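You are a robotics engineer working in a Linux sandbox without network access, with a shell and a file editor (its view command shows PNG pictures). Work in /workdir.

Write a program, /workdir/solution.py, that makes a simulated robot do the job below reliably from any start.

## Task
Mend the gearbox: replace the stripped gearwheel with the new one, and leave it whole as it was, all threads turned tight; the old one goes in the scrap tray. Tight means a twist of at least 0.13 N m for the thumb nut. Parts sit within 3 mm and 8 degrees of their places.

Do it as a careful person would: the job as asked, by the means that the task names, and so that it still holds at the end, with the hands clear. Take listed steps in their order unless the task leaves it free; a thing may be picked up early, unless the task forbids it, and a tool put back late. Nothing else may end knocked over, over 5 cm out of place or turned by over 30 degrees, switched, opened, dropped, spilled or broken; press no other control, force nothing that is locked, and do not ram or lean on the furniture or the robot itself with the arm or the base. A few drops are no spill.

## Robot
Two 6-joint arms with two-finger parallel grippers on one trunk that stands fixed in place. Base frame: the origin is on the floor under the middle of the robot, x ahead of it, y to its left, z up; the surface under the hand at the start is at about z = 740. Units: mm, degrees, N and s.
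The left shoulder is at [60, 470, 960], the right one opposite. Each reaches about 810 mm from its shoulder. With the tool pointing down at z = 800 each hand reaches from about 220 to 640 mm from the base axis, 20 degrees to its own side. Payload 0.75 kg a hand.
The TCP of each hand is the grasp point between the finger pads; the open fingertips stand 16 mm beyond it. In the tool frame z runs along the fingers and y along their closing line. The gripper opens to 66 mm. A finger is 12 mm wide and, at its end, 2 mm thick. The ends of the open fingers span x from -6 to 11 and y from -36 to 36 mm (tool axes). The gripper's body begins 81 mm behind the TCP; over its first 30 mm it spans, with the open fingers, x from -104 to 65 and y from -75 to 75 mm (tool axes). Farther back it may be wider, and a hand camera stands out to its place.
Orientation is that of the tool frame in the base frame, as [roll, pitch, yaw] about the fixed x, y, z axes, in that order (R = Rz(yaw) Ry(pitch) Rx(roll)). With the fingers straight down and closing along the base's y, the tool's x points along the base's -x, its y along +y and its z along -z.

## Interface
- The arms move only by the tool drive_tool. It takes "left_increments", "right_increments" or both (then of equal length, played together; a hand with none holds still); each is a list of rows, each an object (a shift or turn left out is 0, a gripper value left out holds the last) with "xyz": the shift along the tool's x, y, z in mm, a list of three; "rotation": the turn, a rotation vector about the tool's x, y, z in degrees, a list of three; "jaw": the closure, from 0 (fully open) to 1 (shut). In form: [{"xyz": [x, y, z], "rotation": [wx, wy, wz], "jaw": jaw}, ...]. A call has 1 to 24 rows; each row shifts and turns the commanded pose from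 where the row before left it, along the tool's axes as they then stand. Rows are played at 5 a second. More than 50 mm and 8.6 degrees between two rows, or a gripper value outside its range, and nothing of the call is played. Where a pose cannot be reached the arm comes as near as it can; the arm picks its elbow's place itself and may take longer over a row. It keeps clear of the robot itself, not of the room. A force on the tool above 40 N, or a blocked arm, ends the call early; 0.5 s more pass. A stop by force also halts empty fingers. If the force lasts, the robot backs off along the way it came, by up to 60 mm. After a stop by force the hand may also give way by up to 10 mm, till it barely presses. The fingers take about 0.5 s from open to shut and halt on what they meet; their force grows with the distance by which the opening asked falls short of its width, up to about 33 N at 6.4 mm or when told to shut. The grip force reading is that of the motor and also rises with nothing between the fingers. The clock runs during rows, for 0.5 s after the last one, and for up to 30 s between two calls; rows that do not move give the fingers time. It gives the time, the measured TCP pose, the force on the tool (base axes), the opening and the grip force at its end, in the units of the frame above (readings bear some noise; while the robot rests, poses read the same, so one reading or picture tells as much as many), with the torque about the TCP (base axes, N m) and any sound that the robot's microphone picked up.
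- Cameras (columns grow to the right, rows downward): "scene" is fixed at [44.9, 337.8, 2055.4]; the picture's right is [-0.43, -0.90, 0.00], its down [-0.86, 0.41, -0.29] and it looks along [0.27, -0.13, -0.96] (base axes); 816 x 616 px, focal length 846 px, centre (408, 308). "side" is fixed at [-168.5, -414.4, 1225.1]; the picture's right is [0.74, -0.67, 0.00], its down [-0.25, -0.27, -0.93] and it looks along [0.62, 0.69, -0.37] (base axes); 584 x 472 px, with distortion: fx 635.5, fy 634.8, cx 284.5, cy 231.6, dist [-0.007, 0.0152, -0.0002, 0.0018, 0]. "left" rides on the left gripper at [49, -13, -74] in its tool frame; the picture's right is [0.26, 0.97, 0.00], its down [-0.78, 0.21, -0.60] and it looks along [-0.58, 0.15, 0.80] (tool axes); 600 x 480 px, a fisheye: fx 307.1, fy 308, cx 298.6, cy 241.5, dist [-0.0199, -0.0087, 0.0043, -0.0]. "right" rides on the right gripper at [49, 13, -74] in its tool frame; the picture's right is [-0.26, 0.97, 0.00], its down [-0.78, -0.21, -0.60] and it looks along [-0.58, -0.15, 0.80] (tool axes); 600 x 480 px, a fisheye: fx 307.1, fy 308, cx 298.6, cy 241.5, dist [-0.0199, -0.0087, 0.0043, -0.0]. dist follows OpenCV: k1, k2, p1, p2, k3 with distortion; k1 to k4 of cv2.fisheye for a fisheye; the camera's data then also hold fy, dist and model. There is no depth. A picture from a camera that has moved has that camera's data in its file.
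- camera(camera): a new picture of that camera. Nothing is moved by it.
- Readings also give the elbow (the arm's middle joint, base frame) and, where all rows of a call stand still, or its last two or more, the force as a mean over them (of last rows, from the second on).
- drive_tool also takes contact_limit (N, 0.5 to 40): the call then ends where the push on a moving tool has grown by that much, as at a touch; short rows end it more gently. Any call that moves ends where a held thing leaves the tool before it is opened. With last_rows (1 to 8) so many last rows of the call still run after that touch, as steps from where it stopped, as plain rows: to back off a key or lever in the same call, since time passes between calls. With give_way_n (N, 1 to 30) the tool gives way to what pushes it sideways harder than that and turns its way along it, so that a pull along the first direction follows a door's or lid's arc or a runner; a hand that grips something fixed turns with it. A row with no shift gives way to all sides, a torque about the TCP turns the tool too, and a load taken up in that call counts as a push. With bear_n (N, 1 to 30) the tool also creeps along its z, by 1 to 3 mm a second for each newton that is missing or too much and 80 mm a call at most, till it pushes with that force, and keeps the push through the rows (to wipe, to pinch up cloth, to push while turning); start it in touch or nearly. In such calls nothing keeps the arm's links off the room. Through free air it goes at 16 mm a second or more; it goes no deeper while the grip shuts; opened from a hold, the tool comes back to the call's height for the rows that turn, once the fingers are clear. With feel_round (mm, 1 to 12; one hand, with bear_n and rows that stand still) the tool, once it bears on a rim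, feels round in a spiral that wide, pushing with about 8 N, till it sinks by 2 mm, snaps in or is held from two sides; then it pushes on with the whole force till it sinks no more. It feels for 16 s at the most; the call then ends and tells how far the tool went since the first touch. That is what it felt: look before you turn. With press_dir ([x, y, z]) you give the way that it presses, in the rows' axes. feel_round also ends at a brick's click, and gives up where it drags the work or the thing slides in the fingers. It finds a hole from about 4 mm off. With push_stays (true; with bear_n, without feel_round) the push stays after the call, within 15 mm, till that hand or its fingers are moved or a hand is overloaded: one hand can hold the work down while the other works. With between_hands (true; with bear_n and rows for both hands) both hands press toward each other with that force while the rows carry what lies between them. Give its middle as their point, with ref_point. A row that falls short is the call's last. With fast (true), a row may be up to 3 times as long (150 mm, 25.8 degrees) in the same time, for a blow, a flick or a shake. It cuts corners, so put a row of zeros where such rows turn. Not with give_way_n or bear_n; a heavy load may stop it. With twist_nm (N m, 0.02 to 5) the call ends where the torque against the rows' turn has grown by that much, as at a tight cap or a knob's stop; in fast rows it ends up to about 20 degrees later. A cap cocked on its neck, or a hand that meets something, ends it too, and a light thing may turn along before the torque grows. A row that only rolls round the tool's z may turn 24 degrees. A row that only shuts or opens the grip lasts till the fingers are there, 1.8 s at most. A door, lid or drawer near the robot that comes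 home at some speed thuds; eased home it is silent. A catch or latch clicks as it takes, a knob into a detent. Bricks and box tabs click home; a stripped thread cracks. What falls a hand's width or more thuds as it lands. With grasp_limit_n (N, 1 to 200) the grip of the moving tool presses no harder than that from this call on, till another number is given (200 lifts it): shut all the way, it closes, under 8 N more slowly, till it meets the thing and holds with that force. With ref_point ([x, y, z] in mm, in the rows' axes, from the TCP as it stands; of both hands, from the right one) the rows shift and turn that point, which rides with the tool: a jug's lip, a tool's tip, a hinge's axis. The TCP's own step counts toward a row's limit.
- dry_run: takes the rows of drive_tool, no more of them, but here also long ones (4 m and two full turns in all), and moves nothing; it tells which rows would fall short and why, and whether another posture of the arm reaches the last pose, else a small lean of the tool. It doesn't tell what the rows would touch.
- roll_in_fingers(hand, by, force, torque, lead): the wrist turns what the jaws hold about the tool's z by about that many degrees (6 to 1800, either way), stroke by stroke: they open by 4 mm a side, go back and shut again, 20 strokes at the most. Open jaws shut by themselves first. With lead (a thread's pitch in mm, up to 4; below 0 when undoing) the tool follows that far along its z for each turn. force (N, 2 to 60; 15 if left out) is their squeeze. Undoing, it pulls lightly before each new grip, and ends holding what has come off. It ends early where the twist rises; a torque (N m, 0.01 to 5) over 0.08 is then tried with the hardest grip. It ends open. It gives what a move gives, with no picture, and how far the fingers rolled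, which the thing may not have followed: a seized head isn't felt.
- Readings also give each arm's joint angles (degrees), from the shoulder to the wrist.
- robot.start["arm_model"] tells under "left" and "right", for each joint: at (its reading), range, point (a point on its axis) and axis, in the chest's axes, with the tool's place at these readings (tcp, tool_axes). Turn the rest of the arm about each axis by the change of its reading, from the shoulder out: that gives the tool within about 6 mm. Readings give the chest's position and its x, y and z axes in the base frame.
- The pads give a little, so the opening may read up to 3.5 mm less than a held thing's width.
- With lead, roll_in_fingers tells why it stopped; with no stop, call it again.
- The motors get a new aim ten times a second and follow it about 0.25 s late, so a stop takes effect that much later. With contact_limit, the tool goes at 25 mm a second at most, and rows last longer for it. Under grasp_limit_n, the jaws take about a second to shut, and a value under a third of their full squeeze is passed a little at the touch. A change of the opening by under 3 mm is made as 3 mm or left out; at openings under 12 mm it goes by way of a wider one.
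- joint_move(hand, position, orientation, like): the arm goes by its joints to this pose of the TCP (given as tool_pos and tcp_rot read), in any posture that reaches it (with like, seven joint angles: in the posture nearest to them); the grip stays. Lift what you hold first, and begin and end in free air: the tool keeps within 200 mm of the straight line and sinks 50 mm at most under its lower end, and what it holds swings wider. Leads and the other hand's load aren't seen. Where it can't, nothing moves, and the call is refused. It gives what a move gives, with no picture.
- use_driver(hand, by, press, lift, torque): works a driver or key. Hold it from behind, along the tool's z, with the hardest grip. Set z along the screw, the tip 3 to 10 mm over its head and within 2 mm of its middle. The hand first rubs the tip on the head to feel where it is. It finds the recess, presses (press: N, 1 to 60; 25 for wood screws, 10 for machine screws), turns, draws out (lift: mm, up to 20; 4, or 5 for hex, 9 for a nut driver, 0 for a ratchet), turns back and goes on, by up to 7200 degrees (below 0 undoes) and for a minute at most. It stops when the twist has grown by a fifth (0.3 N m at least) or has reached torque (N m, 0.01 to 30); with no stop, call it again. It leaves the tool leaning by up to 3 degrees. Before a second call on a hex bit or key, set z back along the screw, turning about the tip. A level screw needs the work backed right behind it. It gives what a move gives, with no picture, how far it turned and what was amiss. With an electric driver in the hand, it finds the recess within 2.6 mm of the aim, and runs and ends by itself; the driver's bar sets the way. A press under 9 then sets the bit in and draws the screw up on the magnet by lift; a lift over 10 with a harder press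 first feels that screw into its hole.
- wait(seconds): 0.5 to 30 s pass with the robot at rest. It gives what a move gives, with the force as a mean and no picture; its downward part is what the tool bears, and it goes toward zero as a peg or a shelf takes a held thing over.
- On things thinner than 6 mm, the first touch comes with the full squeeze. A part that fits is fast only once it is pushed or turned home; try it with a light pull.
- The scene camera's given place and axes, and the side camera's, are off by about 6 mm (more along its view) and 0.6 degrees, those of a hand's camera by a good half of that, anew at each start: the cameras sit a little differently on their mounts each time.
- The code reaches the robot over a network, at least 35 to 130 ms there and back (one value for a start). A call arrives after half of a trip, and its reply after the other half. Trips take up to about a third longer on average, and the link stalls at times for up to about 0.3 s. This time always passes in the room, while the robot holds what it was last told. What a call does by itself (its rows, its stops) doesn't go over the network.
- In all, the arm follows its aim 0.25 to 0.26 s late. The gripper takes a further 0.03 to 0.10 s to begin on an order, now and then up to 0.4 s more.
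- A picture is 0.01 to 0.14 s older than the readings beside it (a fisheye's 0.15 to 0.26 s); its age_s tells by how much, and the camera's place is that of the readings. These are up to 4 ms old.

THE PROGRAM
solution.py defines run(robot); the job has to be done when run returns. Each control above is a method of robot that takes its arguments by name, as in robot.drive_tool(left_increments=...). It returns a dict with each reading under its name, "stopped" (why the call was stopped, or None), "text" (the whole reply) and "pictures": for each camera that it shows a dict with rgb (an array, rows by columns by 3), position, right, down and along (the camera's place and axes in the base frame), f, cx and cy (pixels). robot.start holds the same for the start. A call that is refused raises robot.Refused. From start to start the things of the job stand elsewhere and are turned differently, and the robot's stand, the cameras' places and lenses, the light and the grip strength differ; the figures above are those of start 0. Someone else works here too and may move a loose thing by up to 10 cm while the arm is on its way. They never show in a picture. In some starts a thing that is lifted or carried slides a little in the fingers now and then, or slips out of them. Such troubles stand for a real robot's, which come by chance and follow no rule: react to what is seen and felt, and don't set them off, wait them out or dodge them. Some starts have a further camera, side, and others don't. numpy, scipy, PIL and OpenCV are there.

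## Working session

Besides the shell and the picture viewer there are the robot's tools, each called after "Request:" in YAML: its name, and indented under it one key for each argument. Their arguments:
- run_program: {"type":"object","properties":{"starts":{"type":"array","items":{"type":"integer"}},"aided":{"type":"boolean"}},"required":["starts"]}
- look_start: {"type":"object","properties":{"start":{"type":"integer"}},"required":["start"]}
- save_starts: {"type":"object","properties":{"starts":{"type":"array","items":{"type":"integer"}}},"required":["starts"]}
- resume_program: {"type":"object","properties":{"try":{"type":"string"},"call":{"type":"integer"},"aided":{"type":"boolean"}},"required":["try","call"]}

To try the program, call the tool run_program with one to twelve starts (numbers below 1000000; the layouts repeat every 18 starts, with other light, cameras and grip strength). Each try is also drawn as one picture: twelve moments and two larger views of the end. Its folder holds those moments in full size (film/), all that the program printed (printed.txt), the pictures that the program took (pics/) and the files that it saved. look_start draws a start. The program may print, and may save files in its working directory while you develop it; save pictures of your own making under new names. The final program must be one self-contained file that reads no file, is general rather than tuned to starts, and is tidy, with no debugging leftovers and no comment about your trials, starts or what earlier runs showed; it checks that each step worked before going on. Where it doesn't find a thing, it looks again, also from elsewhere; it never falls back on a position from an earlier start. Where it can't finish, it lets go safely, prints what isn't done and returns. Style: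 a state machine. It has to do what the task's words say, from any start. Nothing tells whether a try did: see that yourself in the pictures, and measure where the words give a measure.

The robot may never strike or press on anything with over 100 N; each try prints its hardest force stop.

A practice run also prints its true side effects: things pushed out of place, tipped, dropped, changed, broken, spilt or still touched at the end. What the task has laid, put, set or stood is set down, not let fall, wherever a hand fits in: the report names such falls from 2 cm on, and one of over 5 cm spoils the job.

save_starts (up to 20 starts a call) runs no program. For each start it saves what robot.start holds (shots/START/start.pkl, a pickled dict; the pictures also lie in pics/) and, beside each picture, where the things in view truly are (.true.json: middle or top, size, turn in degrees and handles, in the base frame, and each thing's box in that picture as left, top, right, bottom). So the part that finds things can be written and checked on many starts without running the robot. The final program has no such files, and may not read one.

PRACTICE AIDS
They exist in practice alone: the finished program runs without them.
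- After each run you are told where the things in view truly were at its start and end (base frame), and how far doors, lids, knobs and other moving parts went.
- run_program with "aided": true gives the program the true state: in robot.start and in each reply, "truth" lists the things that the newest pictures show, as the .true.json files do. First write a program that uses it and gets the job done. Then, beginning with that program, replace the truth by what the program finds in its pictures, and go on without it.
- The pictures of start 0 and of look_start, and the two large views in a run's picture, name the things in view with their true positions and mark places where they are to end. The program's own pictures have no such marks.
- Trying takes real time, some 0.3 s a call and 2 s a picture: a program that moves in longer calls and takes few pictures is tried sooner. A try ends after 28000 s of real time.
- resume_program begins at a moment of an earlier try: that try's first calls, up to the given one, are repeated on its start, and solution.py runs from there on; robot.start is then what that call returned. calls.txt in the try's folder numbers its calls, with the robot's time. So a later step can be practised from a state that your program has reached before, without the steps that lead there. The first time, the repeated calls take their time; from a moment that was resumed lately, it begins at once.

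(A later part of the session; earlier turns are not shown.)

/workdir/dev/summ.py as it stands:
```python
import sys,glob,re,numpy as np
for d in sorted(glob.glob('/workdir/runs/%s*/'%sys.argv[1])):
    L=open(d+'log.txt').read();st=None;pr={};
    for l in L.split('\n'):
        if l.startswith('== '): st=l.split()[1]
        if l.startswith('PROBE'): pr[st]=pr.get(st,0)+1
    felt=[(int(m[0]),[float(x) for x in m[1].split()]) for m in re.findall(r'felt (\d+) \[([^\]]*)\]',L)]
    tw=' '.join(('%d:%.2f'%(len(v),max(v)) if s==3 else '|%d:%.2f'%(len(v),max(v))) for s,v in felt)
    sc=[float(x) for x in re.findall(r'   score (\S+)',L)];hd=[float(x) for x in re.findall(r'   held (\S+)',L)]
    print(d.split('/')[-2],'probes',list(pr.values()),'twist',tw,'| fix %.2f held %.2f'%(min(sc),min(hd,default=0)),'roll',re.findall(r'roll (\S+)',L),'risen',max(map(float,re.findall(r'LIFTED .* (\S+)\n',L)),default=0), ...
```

Request:
run_program:
  starts: [67,68,69,70,71,72,73,74,75,76,77,78]
  aided: true

```text
start 67: the program ran to its end; ended at 988 s after 613 calls; force stops 0; side effects: none; picture: runs/045_start67/film.png
truly, at the start (base frame, mm): gearbox bed middle [386.0, -8.0, 799.0], turned -121.0 degrees; idler gear middle [395.0, 7.0, 809.0], turned -121.0 degrees; gearwheel middle [422.0, 205.0, 757.0], turned 141.0 degrees; bearing bar middle [386.0, -8.0, 831.0], turned -121.0 degrees; thumb nut middle [418.0, 46.0, 843.0], turned -121.0 degrees; thumb nut middle [354.0, -61.0, 843.0], turned -121.0 degrees; stripped gearwheel middle [377.0, -22.0, 817.0], turned -121.0 degrees; scrap top [395.0, -168.0, 753.0], turned 6.0 degrees; scrap tray middle [395.0, -168.0, 760.0], turned 6.0 degrees; gearbox work board middle [421.0, -19.0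, 744.0], turned -91.0 degrees; gearbox leaflet middle [684.0, 8.0, 873.0], turned -83.0 degrees; blue club t-shirt middle [464.0, -465.0, 775.0], its own corners (two of the hem, then the upper outer ends) [[488.0, -525.0, 741.0], [441.0, -474.0, 741.0], [475.0, -359.0, 741.0], [503.0, -440.0, 741.0]], the middle of its top edge [486.0, -449.0, 817.0], 17% lying open
truly, at the end (base frame, mm): gearbox bed middle [388.0, -1.0, 799.0], turned -121.0 degrees; idler gear middle [396.0, 14.0, 809.0], turned -121.0 degrees; gearwheel middle [379.0, -15.0, 817.0], turned 50.0 degrees; bearing bar middle [388.0, -1.0, 831.0], turned -120.0 degrees; thumb nut middle [419.0, 52.0, 843.0], turned -12.0 degrees; thumb nut middle [356.0, -54.0, 843.0], turned 100.0 degrees; stripped gearwheel middle [394.0, -166.0, 761.0], turned -138.0 degrees; scrap top [395.0, -169.0, 753.0], turned 6.0 degrees; blue club t-shirt middle [464.0, -465.0, 775.0], its own corners (two of the hem, then the upper outer ends) [[488.0, -525.0, 741.0], [441.0, -474.0, 741.0], [475.0, -359.0, 741.0], [503.0, -440.0, 741.0]], the middle of its top edge [486.0, -449.0, 817.0], 17% lying open; scrap tray middle [395.0, -169.0, 760.0], turned 6.0 degrees; tape measure middle [650.0, 554.0, 773.0], turned -115.0 degrees
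The gearbox is mended, and the stripped gearwheel lies in the scrap tray.

start 68: the program ran to its end; ended at 1061 s after 674 calls; force stops 0; side effects: none; picture: runs/045_start68/film.png
truly, at the start (base frame, mm): gearbox bed middle [368.0, 118.0, 799.0], turned -82.0 degrees; idler gear middle [366.0, 135.0, 809.0], turned -82.0 degrees; gearwheel middle [478.0, 288.0, 757.0], turned 34.0 degrees; bearing bar middle [368.0, 118.0, 831.0], turned -82.0 degrees; thumb nut middle [360.0, 180.0, 843.0], turned -82.0 degrees; thumb nut middle [376.0, 57.0, 843.0], turned -82.0 degrees; stripped gearwheel middle [370.0, 102.0, 817.0], turned -82.0 degrees; scrap top [500.0, -20.0, 753.0], turned -113.0 degrees; gearbox work board middle [416.0, 57.0, 744.0], turned -88.0 degrees; scrap tray middle [500.0, -20.0, 760.0], turned -113.0 degrees
truly, at the end (base frame, mm): gearbox bed middle [353.0, 118.0, 799.0], turned -82.0 degrees; idler gear middle [350.0, 135.0, 809.0], turned -83.0 degrees; gearwheel middle [355.0, 101.0, 817.0], turned 138.0 degrees; bearing bar middle [352.0, 118.0, 831.0], turned -83.0 degrees; thumb nut middle [344.0, 180.0, 843.0], turned -21.0 degrees; thumb nut middle [361.0, 57.0, 843.0], turned -179.0 degrees; stripped gearwheel middle [490.0, -31.0, 761.0], turned -155.0 degrees; scrap top [499.0, -28.0, 753.0], turned -112.0 degrees; blue club t-shirt middle [564.0, -465.0, 775.0], its own corners (two of the hem, then the upper outer ends) [[588.0, -525.0, 741.0], [541.0, -474.0, 741.0], [575.0, -359.0, 741.0], [603.0, -440.0, 741.0]], the middle of its top edge [586.0, -449.0, 817.0], 17% lying open
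The gearbox is mended, and the stripped gearwheel lies in the scrap tray.

start 69: the program ran to its end; ended at 931 s after 583 calls; force stops 0; side effects: none; picture: runs/045_start69/film.png
truly, at the start (base frame, mm): gearbox bed middle [348.0, 40.0, 799.0], turned -87.0 degrees; idler gear middle [347.0, 57.0, 809.0], turned -87.0 degrees; gearwheel middle [456.0, 52.0, 757.0], turned -11.0 degrees; bearing bar middle [348.0, 40.0, 831.0], turned -87.0 degrees; thumb nut middle [345.0, 102.0, 843.0], turned -87.0 degrees; thumb nut middle [351.0, -22.0, 843.0], turned -87.0 degrees; stripped gearwheel middle [349.0, 23.0, 817.0], turned -87.0 degrees; scrap top [373.0, -165.0, 753.0], turned -99.0 degrees; scrap tray middle [373.0, -165.0, 760.0], turned -99.0 degrees; gearbox work board middle [360.0, 7.0, 744.0], turned -99.0 degrees; gearbox leaflet middle [666.0, 25.0, 873.0], turned -99.0 degrees; blue club t-shirt middle [464.0, -465.0, 775.0], its own corners (two of the hem, then the upper outer ends) [[488.0, -525.0, 741.0], [441.0, -474.0, 741.0], [475.0, -359.0, 741.0], [503.0, -440.0, 741.0]], the middle of its top edge [486.0, -449.0, 817.0], 17% lying open
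truly, at the end (base frame, mm): gearbox bed middle [349.0, 41.0, 799.0], turned -87.0 degrees; idler gear middle [348.0, 58.0, 809.0], turned -87.0 degrees; gearwheel middle [349.0, 24.0, 817.0], turned 99.0 degrees; bearing bar middle [348.0, 41.0, 831.0], turned -87.0 degrees; thumb nut middle [345.0, 103.0, 843.0], turned 132.0 degrees; thumb nut middle [352.0, -21.0, 843.0], turned 156.0 degrees; stripped gearwheel middle [374.0, -168.0, 761.0], turned -106.0 degrees; scrap top [374.0, -166.0, 753.0], turned -99.0 degrees; blue club t-shirt middle [464.0, -465.0, 775.0], its own corners (two of the hem, then the upper outer ends) [[488.0, -525.0, 741.0], [441.0, -474.0, 741.0], [475.0, -359.0, 741.0], [503.0, -440.0, 741.0]], the middle of its top edge [486.0, -449.0, 817.0], 17% lying open; scrap tray middle [374.0, -166.0, 760.0], turned -99.0 degrees; tape measure middle [650.0, 554.0, 773.0], turned -115.0 degrees
The gearbox is mended, and the stripped gearwheel lies in the scrap tray.

start 70: the program ran to its end; ended at 949 s after 553 calls; force stops 0; side effects: none; picture: runs/045_start70/film.png
truly, at the start (base frame, mm): gearbox bed middle [355.0, 87.0, 799.0], turned -70.0 degrees; idler gear middle [349.0, 103.0, 809.0], turned -70.0 degrees; gearwheel middle [410.0, 245.0, 757.0], turned 40.0 degrees; bearing bar middle [355.0, 87.0, 831.0], turned -70.0 degrees; thumb nut middle [334.0, 146.0, 843.0], turned -70.0 degrees; thumb nut middle [376.0, 29.0, 843.0], turned -70.0 degrees; stripped gearwheel middle [361.0, 71.0, 817.0], turned -70.0 degrees; scrap top [349.0, -108.0, 753.0], turned -14.0 degrees; scrap tray middle [349.0, -108.0, 760.0], turned -14.0 degrees; gearbox work board middle [325.0, 53.0, 744.0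], turned -87.0 degrees; gearbox leaflet middle [662.0, 47.0, 873.0], turned -85.0 degrees
truly, at the end (base frame, mm): gearbox bed middle [348.0, 93.0, 799.0], turned -74.0 degrees; idler gear middle [343.0, 109.0, 809.0], turned -74.0 degrees; gearwheel middle [352.0, 76.0, 817.0], turned 152.0 degrees; bearing bar middle [347.0, 93.0, 831.0], turned -75.0 degrees; thumb nut middle [331.0, 152.0, 843.0], turned -83.0 degrees; thumb nut middle [364.0, 33.0, 843.0], turned 66.0 degrees; stripped gearwheel middle [342.0, -97.0, 761.0], turned -51.0 degrees; scrap top [349.0, -108.0, 753.0], turned -14.0 degrees; blue club t-shirt middle [464.0, -415.0, 775.0], its own corners (two of the hem, then the upper outer ends) [[488.0, -475.0, 741.0], [441.0, -424.0, 741.0], [475.0, -309.0, 741.0], [503.0, -390.0, 741.0]], the middle of its top edge [486.0, -399.0, 817.0], 17% lying open; scrap tray middle [349.0, -108.0, 760.0], turned -14.0 degrees; tape measure middle [650.0, 604.0, 773.0], turned -115.0 degrees
The gearbox is mended, and the stripped gearwheel lies in the scrap tray.

start 71: the program ran to its end; ended at 1023 s after 622 calls; force stops 0; side effects: none; picture: runs/045_start71/film.png
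truly, at the start (base frame, mm): gearbox bed middle [326.0, 200.0, 799.0], turned -86.0 degrees; idler gear middle [325.0, 217.0, 809.0], turned -86.0 degrees; gearwheel middle [436.0, 254.0, 757.0], turned -82.0 degrees; bearing bar middle [326.0, 200.0, 831.0], turned -86.0 degrees; thumb nut middle [322.0, 262.0, 843.0], turned -86.0 degrees; thumb nut middle [330.0, 138.0, 843.0], turned -86.0 degrees; stripped gearwheel middle [327.0, 183.0, 817.0], turned -86.0 degrees; scrap top [457.0, -46.0, 753.0], turned -12.0 degrees; gearbox work board middle [395.0, 67.0, 744.0], turned -88.0 degrees; scrap tray middle [457.0, -46.0, 760.0], turned -12.0 degrees; gearbox leaflet middle [684.0, 144.0, 873.0], turned -101.0 degrees
truly, at the end (base frame, mm): gearbox bed middle [313.0, 203.0, 799.0], turned -86.0 degrees; idler gear middle [312.0, 220.0, 809.0], turned -86.0 degrees; gearwheel middle [314.0, 186.0, 817.0], turned 0.0 degrees; bearing bar middle [313.0, 203.0, 831.0], turned -86.0 degrees; thumb nut middle [309.0, 265.0, 843.0], turned -135.0 degrees; thumb nut middle [317.0, 141.0, 843.0], turned -174.0 degrees; stripped gearwheel middle [448.0, -36.0, 761.0], turned -60.0 degrees; scrap top [457.0, -46.0, 753.0], turned -12.0 degrees; blue club t-shirt middle [464.0, -465.0, 775.0], its own corners (two of the hem, then the upper outer ends) [[488.0, -525.0, 741.0], [441.0, -474.0, 741.0], [475.0, -359.0, 741.0], [503.0, -440.0, 741.0]], the middle of its top edge [486.0, -449.0, 817.0], 17% lying open; tape measure middle [650.0, 554.0, 773.0], turned -115.0 degrees
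While fitting the new gearwheel: the new gearwheel is not where it was.
While fitting the new gearwheel: the new gearwheel sits askew in the fingers.
The gearbox is mended, and the stripped gearwheel lies in the scrap tray.

start 72: the program ran to its end; ended at 952 s after 576 calls; force stops 0; side effects: none; picture: runs/045_start72/film.png
truly, at the start (base frame, mm): gearbox bed middle [357.0, 122.0, 799.0], turned -65.0 degrees; idler gear middle [350.0, 137.0, 809.0], turned -65.0 degrees; gearwheel middle [414.0, 327.0, 757.0], turned 135.0 degrees; bearing bar middle [357.0, 122.0, 831.0], turned -65.0 degrees; thumb nut middle [330.0, 178.0, 843.0], turned -65.0 degrees; thumb nut middle [383.0, 66.0, 843.0], turned -65.0 degrees; stripped gearwheel middle [364.0, 106.0, 817.0], turned -65.0 degrees; scrap top [445.0, -42.0, 753.0], turned 149.0 degrees; scrap tray middle [445.0, -42.0, 760.0], turned 149.0 degrees; gearbox work board middle [388.0, 107.0, 744.0], turned -81.0 degrees; gearbox leaflet middle [704.0, 207.0, 873.0], turned -97.0 degrees
truly, at the end (base frame, mm): gearbox bed middle [352.0, 131.0, 799.0], turned -73.0 degrees; idler gear middle [347.0, 147.0, 809.0], turned -74.0 degrees; gearwheel middle [357.0, 114.0, 817.0], turned 159.0 degrees; bearing bar middle [352.0, 131.0, 831.0], turned -73.0 degrees; thumb nut middle [334.0, 190.0, 843.0], turned -137.0 degrees; thumb nut middle [370.0, 71.0, 843.0], turned -44.0 degrees; stripped gearwheel middle [436.0, -31.0, 761.0], turned -70.0 degrees; scrap top [445.0, -42.0, 753.0], turned 149.0 degrees; blue club t-shirt middle [514.0, -415.0, 775.0], its own corners (two of the hem, then the upper outer ends) [[538.0, -475.0, 741.0], [491.0, -424.0, 741.0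], [525.0, -309.0, 741.0], [553.0, -390.0, 741.0]], the middle of its top edge [536.0, -399.0, 817.0], 17% lying open; gearbox work board middle [389.0, 107.0, 744.0], turned -81.0 degrees
The gearbox is mended, and the stripped gearwheel lies in the scrap tray.

start 73: the program ran to its end; ended at 1035 s after 630 calls; force stops 0; side effects: none; picture: runs/045_start73/film.png
truly, at the start (base frame, mm): gearbox bed middle [343.0, 23.0, 799.0], turned -62.0 degrees; idler gear middle [335.0, 38.0, 809.0], turned -62.0 degrees; gearwheel middle [495.0, 170.0, 753.0], turned -170.0 degrees; bearing bar middle [343.0, 23.0, 831.0], turned -62.0 degrees; thumb nut middle [314.0, 78.0, 843.0], turned -62.0 degrees; thumb nut middle [372.0, -32.0, 843.0], turned -62.0 degrees; stripped gearwheel middle [351.0, 8.0, 817.0], turned -62.0 degrees; scrap top [419.0, -137.0, 753.0], turned -113.0 degrees; scrap tray middle [419.0, -137.0, 760.0], turned -113.0 degrees; gearbox work board middle [389.0, 4.0, 744.0], turned -78.0 degrees
truly, at the end (base frame, mm): gearbox bed middle [342.0, 24.0, 799.0], turned -62.0 degrees; idler gear middle [334.0, 39.0, 809.0], turned -62.0 degrees; gearwheel middle [350.0, 9.0, 817.0], turned -59.0 degrees; bearing bar middle [342.0, 24.0, 831.0], turned -62.0 degrees; thumb nut middle [313.0, 78.0, 843.0], turned -126.0 degrees; thumb nut middle [371.0, -31.0, 843.0], turned -78.0 degrees; stripped gearwheel middle [419.0, -139.0, 761.0], turned -121.0 degrees; scrap top [420.0, -138.0, 753.0], turned -113.0 degrees; blue club t-shirt middle [514.0, -465.0, 775.0], its own corners (two of the hem, then the upper outer ends) [[538.0, -525.0, 741.0], [491.0, -474.0, 741.0], [525.0, -359.0, 741.0], [553.0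, -440.0, 741.0]], the middle of its top edge [536.0, -449.0, 817.0], 17% lying open; scrap tray middle [420.0, -138.0, 760.0], turned -113.0 degrees
The gearbox is mended, and the stripped gearwheel lies in the scrap tray.

start 74: the program ran to its end; ended at 966 s after 608 calls; force stops 0; side effects: none; picture: runs/045_start74/film.png
truly, at the start (base frame, mm): gearbox bed middle [351.0, 24.0, 799.0], turned -75.0 degrees; idler gear middle [346.0, 41.0, 809.0], turned -75.0 degrees; gearwheel middle [490.0, 141.0, 757.0], turned -158.0 degrees; bearing bar middle [351.0, 24.0, 831.0], turned -75.0 degrees; thumb nut middle [334.0, 84.0, 843.0], turned -75.0 degrees; thumb nut middle [367.0, -35.0, 843.0], turned -75.0 degrees; stripped gearwheel middle [355.0, 8.0, 817.0], turned -75.0 degrees; scrap top [417.0, -156.0, 753.0], turned -91.0 degrees; scrap tray middle [417.0, -156.0, 760.0], turned -91.0 degrees; gearbox work board middle [381.0, 13.0, 744.0], turned -91.0 degrees
truly, at the end (base frame, mm): gearbox bed middle [349.0, 27.0, 799.0], turned -75.0 degrees; idler gear middle [345.0, 43.0, 809.0], turned -75.0 degrees; gearwheel middle [354.0, 10.0, 817.0], turned -171.0 degrees; bearing bar middle [349.0, 27.0, 831.0], turned -75.0 degrees; thumb nut middle [333.0, 87.0, 843.0], turned -155.0 degrees; thumb nut middle [365.0, -33.0, 843.0], turned -115.0 degrees; stripped gearwheel middle [418.0, -157.0, 761.0], turned -100.0 degrees; scrap top [420.0, -158.0, 753.0], turned -91.0 degrees; blue club t-shirt middle [464.0, -465.0, 775.0], its own corners (two of the hem, then the upper outer ends) [[488.0, -525.0, 741.0], [441.0, -474.0, 741.0], [475.0, -359.0, 741.0], [503.0, -440.0, 741.0]], the middle of its top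 edge [486.0, -449.0, 817.0], 17% lying open; scrap tray middle [420.0, -158.0, 760.0], turned -91.0 degrees; tape measure middle [650.0, 554.0, 773.0], turned -115.0 degrees
While fitting the new gearwheel: the new gearwheel is not where it was.
The gearbox is mended, and the stripped gearwheel lies in the scrap tray.

start 75: the program ran to its end; ended at 871 s after 538 calls; force stops 0; side effects: none; picture: runs/045_start75/film.png
truly, at the start (base frame, mm): gearbox bed middle [337.0, 59.0, 799.0], turned -82.0 degrees; idler gear middle [335.0, 75.0, 809.0], turned -82.0 degrees; gearwheel middle [460.0, 145.0, 757.0], turned 149.0 degrees; bearing bar middle [337.0, 59.0, 831.0], turned -82.0 degrees; thumb nut middle [329.0, 120.0, 843.0], turned -82.0 degrees; thumb nut middle [346.0, -3.0, 843.0], turned -82.0 degrees; stripped gearwheel middle [340.0, 42.0, 817.0], turned -82.0 degrees; scrap top [417.0, -158.0, 753.0], turned 156.0 degrees; scrap tray middle [417.0, -158.0, 760.0], turned 156.0 degrees; gearbox work board middle [391.0, -10.0, 744.0], turned -82.0 degrees; gearbox leaflet middle [702.0, 39.0, 873.0], turned -95.0 degrees; blue club t-shirt middle [464.0, -465.0, 775.0], its own corners (two of the hem, then the upper outer ends) [[489.0, -525.0, 741.0], [441.0, -474.0, 741.0], [475.0, -359.0, 741.0], [503.0, -440.0, 741.0]], the middle of its top edge [486.0, -449.0, 817.0], 17% lying open
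truly, at the end (base frame, mm): gearbox bed middle [326.0, 70.0, 799.0], turned -81.0 degrees; idler gear middle [323.0, 87.0, 809.0], turned -81.0 degrees; gearwheel middle [328.0, 53.0, 817.0], turned 162.0 degrees; bearing bar middle [325.0, 70.0, 831.0], turned -81.0 degrees; thumb nut middle [316.0, 131.0, 843.0], turned -167.0 degrees; thumb nut middle [335.0, 9.0, 843.0], turned 74.0 degrees; stripped gearwheel middle [415.0, -156.0, 761.0], turned -118.0 degrees; scrap top [415.0, -156.0, 753.0], turned 156.0 degrees; blue club t-shirt middle [464.0, -465.0, 775.0], its own corners (two of the hem, then the upper outer ends) [[489.0, -525.0, 741.0], [441.0, -474.0, 741.0], [475.0, -359.0, 741.0], [503.0, -440.0, 741.0]], the middle of its top edge [486.0, -449.0, 817.0], 17% lying open; scrap tray middle [415.0, -156.0, 760.0], turned 156.0 degrees; tape measure middle [650.0, 554.0, 773.0], turned -115.0 degrees
The gearbox is mended, and the stripped gearwheel lies in the scrap tray.

start 76: the program ran to its end; ended at 1074 s after 686 calls; force stops 0; side effects: none; picture: runs/045_start76/film.png
truly, at the start (base frame, mm): gearbox bed middle [390.0, 69.0, 799.0], turned -71.0 degrees; idler gear middle [385.0, 85.0, 809.0], turned -71.0 degrees; gearwheel middle [512.0, 254.0, 757.0], turned -129.0 degrees; bearing bar middle [390.0, 69.0, 831.0], turned -71.0 degrees; thumb nut middle [371.0, 128.0, 843.0], turned -71.0 degrees; thumb nut middle [410.0, 10.0, 843.0], turned -71.0 degrees; stripped gearwheel middle [396.0, 53.0, 817.0], turned -71.0 degrees; scrap top [479.0, -106.0, 753.0], turned -83.0 degrees; scrap tray middle [479.0, -106.0, 760.0], turned -83.0 degrees; gearbox work board middle [419.0, 56.0, 744.0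], turned -83.0 degrees
truly, at the end (base frame, mm): gearbox bed middle [387.0, 73.0, 799.0], turned -71.0 degrees; idler gear middle [382.0, 88.0, 809.0], turned -71.0 degrees; gearwheel middle [392.0, 56.0, 817.0], turned -110.0 degrees; bearing bar middle [387.0, 73.0, 831.0], turned -72.0 degrees; thumb nut middle [367.0, 131.0, 843.0], turned 165.0 degrees; thumb nut middle [407.0, 14.0, 843.0], turned 53.0 degrees; stripped gearwheel middle [476.0, -105.0, 761.0], turned -118.0 degrees; scrap top [479.0, -105.0, 753.0], turned -83.0 degrees; blue club t-shirt middle [564.0, -465.0, 775.0], its own corners (two of the hem, then the upper outer ends) [[588.0, -525.0, 741.0], [541.0, -474.0, 741.0], [575.0, -359.0, 741.0], [603.0, -440.0, 741.0]], the middle of its top edge [586.0, -449.0, 817.0], 17% lying open
While screwing the thumb nuts tight: the left thumb nut is not where it was.
The gearbox is mended, and the stripped gearwheel lies in the scrap tray.

start 77: the program ran to its end; ended at 1065 s after 660 calls; force stops 0; side effects: none; picture: runs/045_start77/film.png
truly, at the start (base frame, mm): gearbox bed middle [422.0, 57.0, 799.0], turned -128.0 degrees; idler gear middle [433.0, 71.0, 809.0], turned -128.0 degrees; gearwheel middle [489.0, 255.0, 757.0], turned -156.0 degrees; bearing bar middle [422.0, 57.0, 831.0], turned -128.0 degrees; thumb nut middle [460.0, 107.0, 843.0], turned -128.0 degrees; thumb nut middle [385.0, 8.0, 843.0], turned -128.0 degrees; stripped gearwheel middle [412.0, 44.0, 817.0], turned -128.0 degrees; scrap top [472.0, -118.0, 753.0], turned -108.0 degrees; scrap tray middle [472.0, -118.0, 760.0], turned -108.0 degrees; gearbox work board middle [402.0, 26.0, 744.0], turned -90.0 degrees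; gearbox leaflet middle [653.0, 168.0, 873.0], turned -90.0 degrees
truly, at the end (base frame, mm): gearbox bed middle [416.0, 64.0, 799.0], turned -128.0 degrees; idler gear middle [426.0, 77.0, 809.0], turned -128.0 degrees; gearwheel middle [406.0, 50.0, 817.0], turned -107.0 degrees; bearing bar middle [416.0, 64.0, 831.0], turned -128.0 degrees; thumb nut middle [454.0, 113.0, 843.0], turned 91.0 degrees; thumb nut middle [378.0, 15.0, 843.0], turned 99.0 degrees; stripped gearwheel middle [471.0, -109.0, 761.0], turned 174.0 degrees; scrap top [473.0, -114.0, 753.0], turned -108.0 degrees; blue club t-shirt middle [464.0, -465.0, 775.0], its own corners (two of the hem, then the upper outer ends) [[488.0, -525.0, 741.0], [441.0, -474.0, 741.0], [475.0, -359.0, 741.0], [503.0, -440.0, 741.0]], the middle of its top edge [486.0, -449.0, 817.0], 17% lying open; tape measure middle [650.0, 554.0, 773.0], turned -115.0 degrees
The gearbox is mended, and the stripped gearwheel lies in the scrap tray.

start 78: the program ran to its end; ended at 1092 s after 667 calls; force stops 0; side effects: none; picture: runs/045_start78/film.png
truly, at the start (base frame, mm): gearbox bed middle [466.0, 35.0, 799.0], turned -96.0 degrees; idler gear middle [467.0, 52.0, 809.0], turned -96.0 degrees; gearwheel middle [356.0, 112.0, 757.0], turned -20.0 degrees; bearing bar middle [466.0, 35.0, 831.0], turned -96.0 degrees; thumb nut middle [472.0, 97.0, 843.0], turned -96.0 degrees; thumb nut middle [459.0, -26.0, 843.0], turned -96.0 degrees; stripped gearwheel middle [464.0, 18.0, 817.0], turned -96.0 degrees; scrap top [442.0, -119.0, 753.0], turned -114.0 degrees; scrap tray middle [442.0, -119.0, 760.0], turned -114.0 degrees; gearbox work board middle [426.0, 32.0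, 744.0], turned -98.0 degrees
truly, at the end (base frame, mm): gearbox bed middle [458.0, 39.0, 799.0], turned -96.0 degrees; idler gear middle [460.0, 56.0, 809.0], turned -96.0 degrees; gearwheel middle [457.0, 22.0, 817.0], turned -34.0 degrees; bearing bar middle [459.0, 39.0, 831.0], turned -96.0 degrees; thumb nut middle [465.0, 100.0, 843.0], turned -170.0 degrees; thumb nut middle [452.0, -23.0, 843.0], turned 140.0 degrees; stripped gearwheel middle [440.0, -119.0, 761.0], turned -139.0 degrees; scrap top [442.0, -119.0, 753.0], turned -114.0 degrees; blue club t-shirt middle [564.0, -465.0, 775.0], its own corners (two of the hem, then the upper outer ends) [[588.0, -525.0, 741.0], [541.0, -474.0, 741.0], [575.0, -359.0, 741.0], [603.0, -440.0, 741.0]], the middle of its top edge [586.0, -449.0, 817.0], 17% lying open
While fitting the new gearwheel: the new gearwheel sits askew in the fingers.
!! 284 stopped in row 13 (left hand): the held thing left the tool; the commanded pose is now the []
While fitting the new gearwheel: the left arm was stopped: stopped in row 13 (left hand): the held thing left the tool; the commanded pose is now the measured one.
While fitting the new gearwheel: the new gearwheel sits askew in the fingers.
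While screwing the thumb nuts tight: the left thumb nut sits askew in the fingers.
The gearbox is mended, and the stripped gearwheel lies in the scrap tray.
```

```bash
cd /workdir/dev; ls; python summ.py 045
```

```text
P.pkl
__pycache__
build.py
cal.py
cal2.py
ck_bar.pkl
ck_gear.pkl
ck_gearon.pkl
ck_n0.pkl
ck_n1.pkl
ck_new.pkl
ck_nuton.pkl
ck_pin.pkl
ck_u6.pkl
ck_u9.pkl
dev.py
devlog.py
ed.py
fing.pkl
good_033.py
k0.py
mont.py
old
p1_geom.py
p2_vision.py
p3_arm.py
p4_parts.py
p5_find.py
p6_hand.py
p7_job.py
p8_states.py
pick.py
stub.py
summ.py
t1.py
t10.py
t11.py
t12.py
t13.py
t14.py
t15.py
t16.py
t17.py
t18.py
t19.py
t2.py
t20.py
t21.py
t22.py
t23.py
t24.py
t25.py
t26.py
t27.py
t28.py
t29.py
t3.py
t30.py
t31.py
t32.py
t33.py
t34.py
t35.py
t36.py
t4.py
t5.py
t6.py
t7.py
t8.py
t9.py
v0.py
v1.py
view.py
x0.py
045_start67 probes [2, 1, 2] twist |22:0.09 11:0.22 |22:0.14 16:0.19 9:0.26 | fix 0.69 held 0.59 roll ['1.02', '-2.36'] risen 0.57 insp ['0.40', '-0.19']
045_start68 probes [1, 1, 10] twist |27:0.04 |18:0.09 5:0.21 |27:0.04 |24:0.11 10:0.27 | fix 0.63 held 0.56 roll ['-1.84', '-1.17'] risen 0.88 insp ['0.65', '0.89']
045_start69 probes [1, 1, 3] twist |17:0.07 10:0.25 |17:0.08 16:0.16 3:0.24 | fix 0.72 held 0.65 roll ['-1.21', '0.50'] risen 0.36 insp ['0.62', '0.52']
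045_start70 probes [2, 1, 2] twist |27:0.04 |18:0.12 7:0.23 |18:0.13 3:0.21 | fix 0.67 held 0.64 roll ['-2.08'] risen 0.23 insp ['0.70', '0.40']
045_start71 probes [4, 1, 2] twist |27:0.02 |18:0.08 15:0.23 |16:0.07 10:0.22 | fix 0.62 held 0.57 roll ['-1.69'] risen 0.7 insp ['0.29', '0.16']
045_start72 probes [1, 1, 2] twist |18:0.19 5:0.22 |3:0.08 16:0.03 16:0.05 16:0.05 15:0.21 | fix 0.67 held 0.61 roll ['-0.06'] risen 0.48 insp ['0.90', '0.21']
045_start73 probes [1, 1, 2] twist |27:0.05 |18:0.08 15:0.22 |17:0.10 7:0.23 | fix 0.71 held 0.63 roll ['-7.50', '-0.54'] risen 0.31 insp ['1.06', '-0.83']
045_start74 probes [2, 1, 2] twist |27:0.03 |18:0.09 13:0.22 |17:0.10 13:0.29 | fix 0.69 held 0.66 roll ['1.50', '2.78'] risen 0.63 insp ['0.56', '-0.40']
045_start75 probes [1, 1, 3] twist |23:0.14 3:0.23 |17:0.11 7:0.26 | fix 0.62 held 0.65 roll ['-2.56', '-0.90'] risen 0.34 insp ['0.69', '0.41']
045_start76 probes [1, 1, 5] twist |27:0.03 |27:0.03 |27:0.01 |20:0.09 5:0.22 |17:0.08 6:0.22 | fix 0.67 held 0.64 roll ['-4.63', '-2.29'] risen 0.54 insp ['1.13', '0.74']
045_start77 probes [1, 2, 3] twist |19:0.13 16:0.21 8:0.22 |27:0.03 |18:0.10 11:0.21 | fix 0.67 held 0.62 roll ['2.06', '4.23'] risen 1.24 insp ['0.22', '0.46']
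045_start78 probes [1, 1, 3] twist |17:0.07 6:0.26 |17:0.13 4:0.22 | fix 0.68 held 0.54 roll ['-0.87', '-1.11'] risen 0.72 insp ['0.48', '0.18']
```

```bash
cd /workdir; ls; ls -d */ | head -50; cat solution.py | head -30
```

```text
dev
pics
runs
shots
solution.py
start0
dev/
pics/
runs/
shots/
start0/
import sys;sys.path.insert(0,'/workdir/dev')
import dev
def run(robot): dev.start(robot)
```

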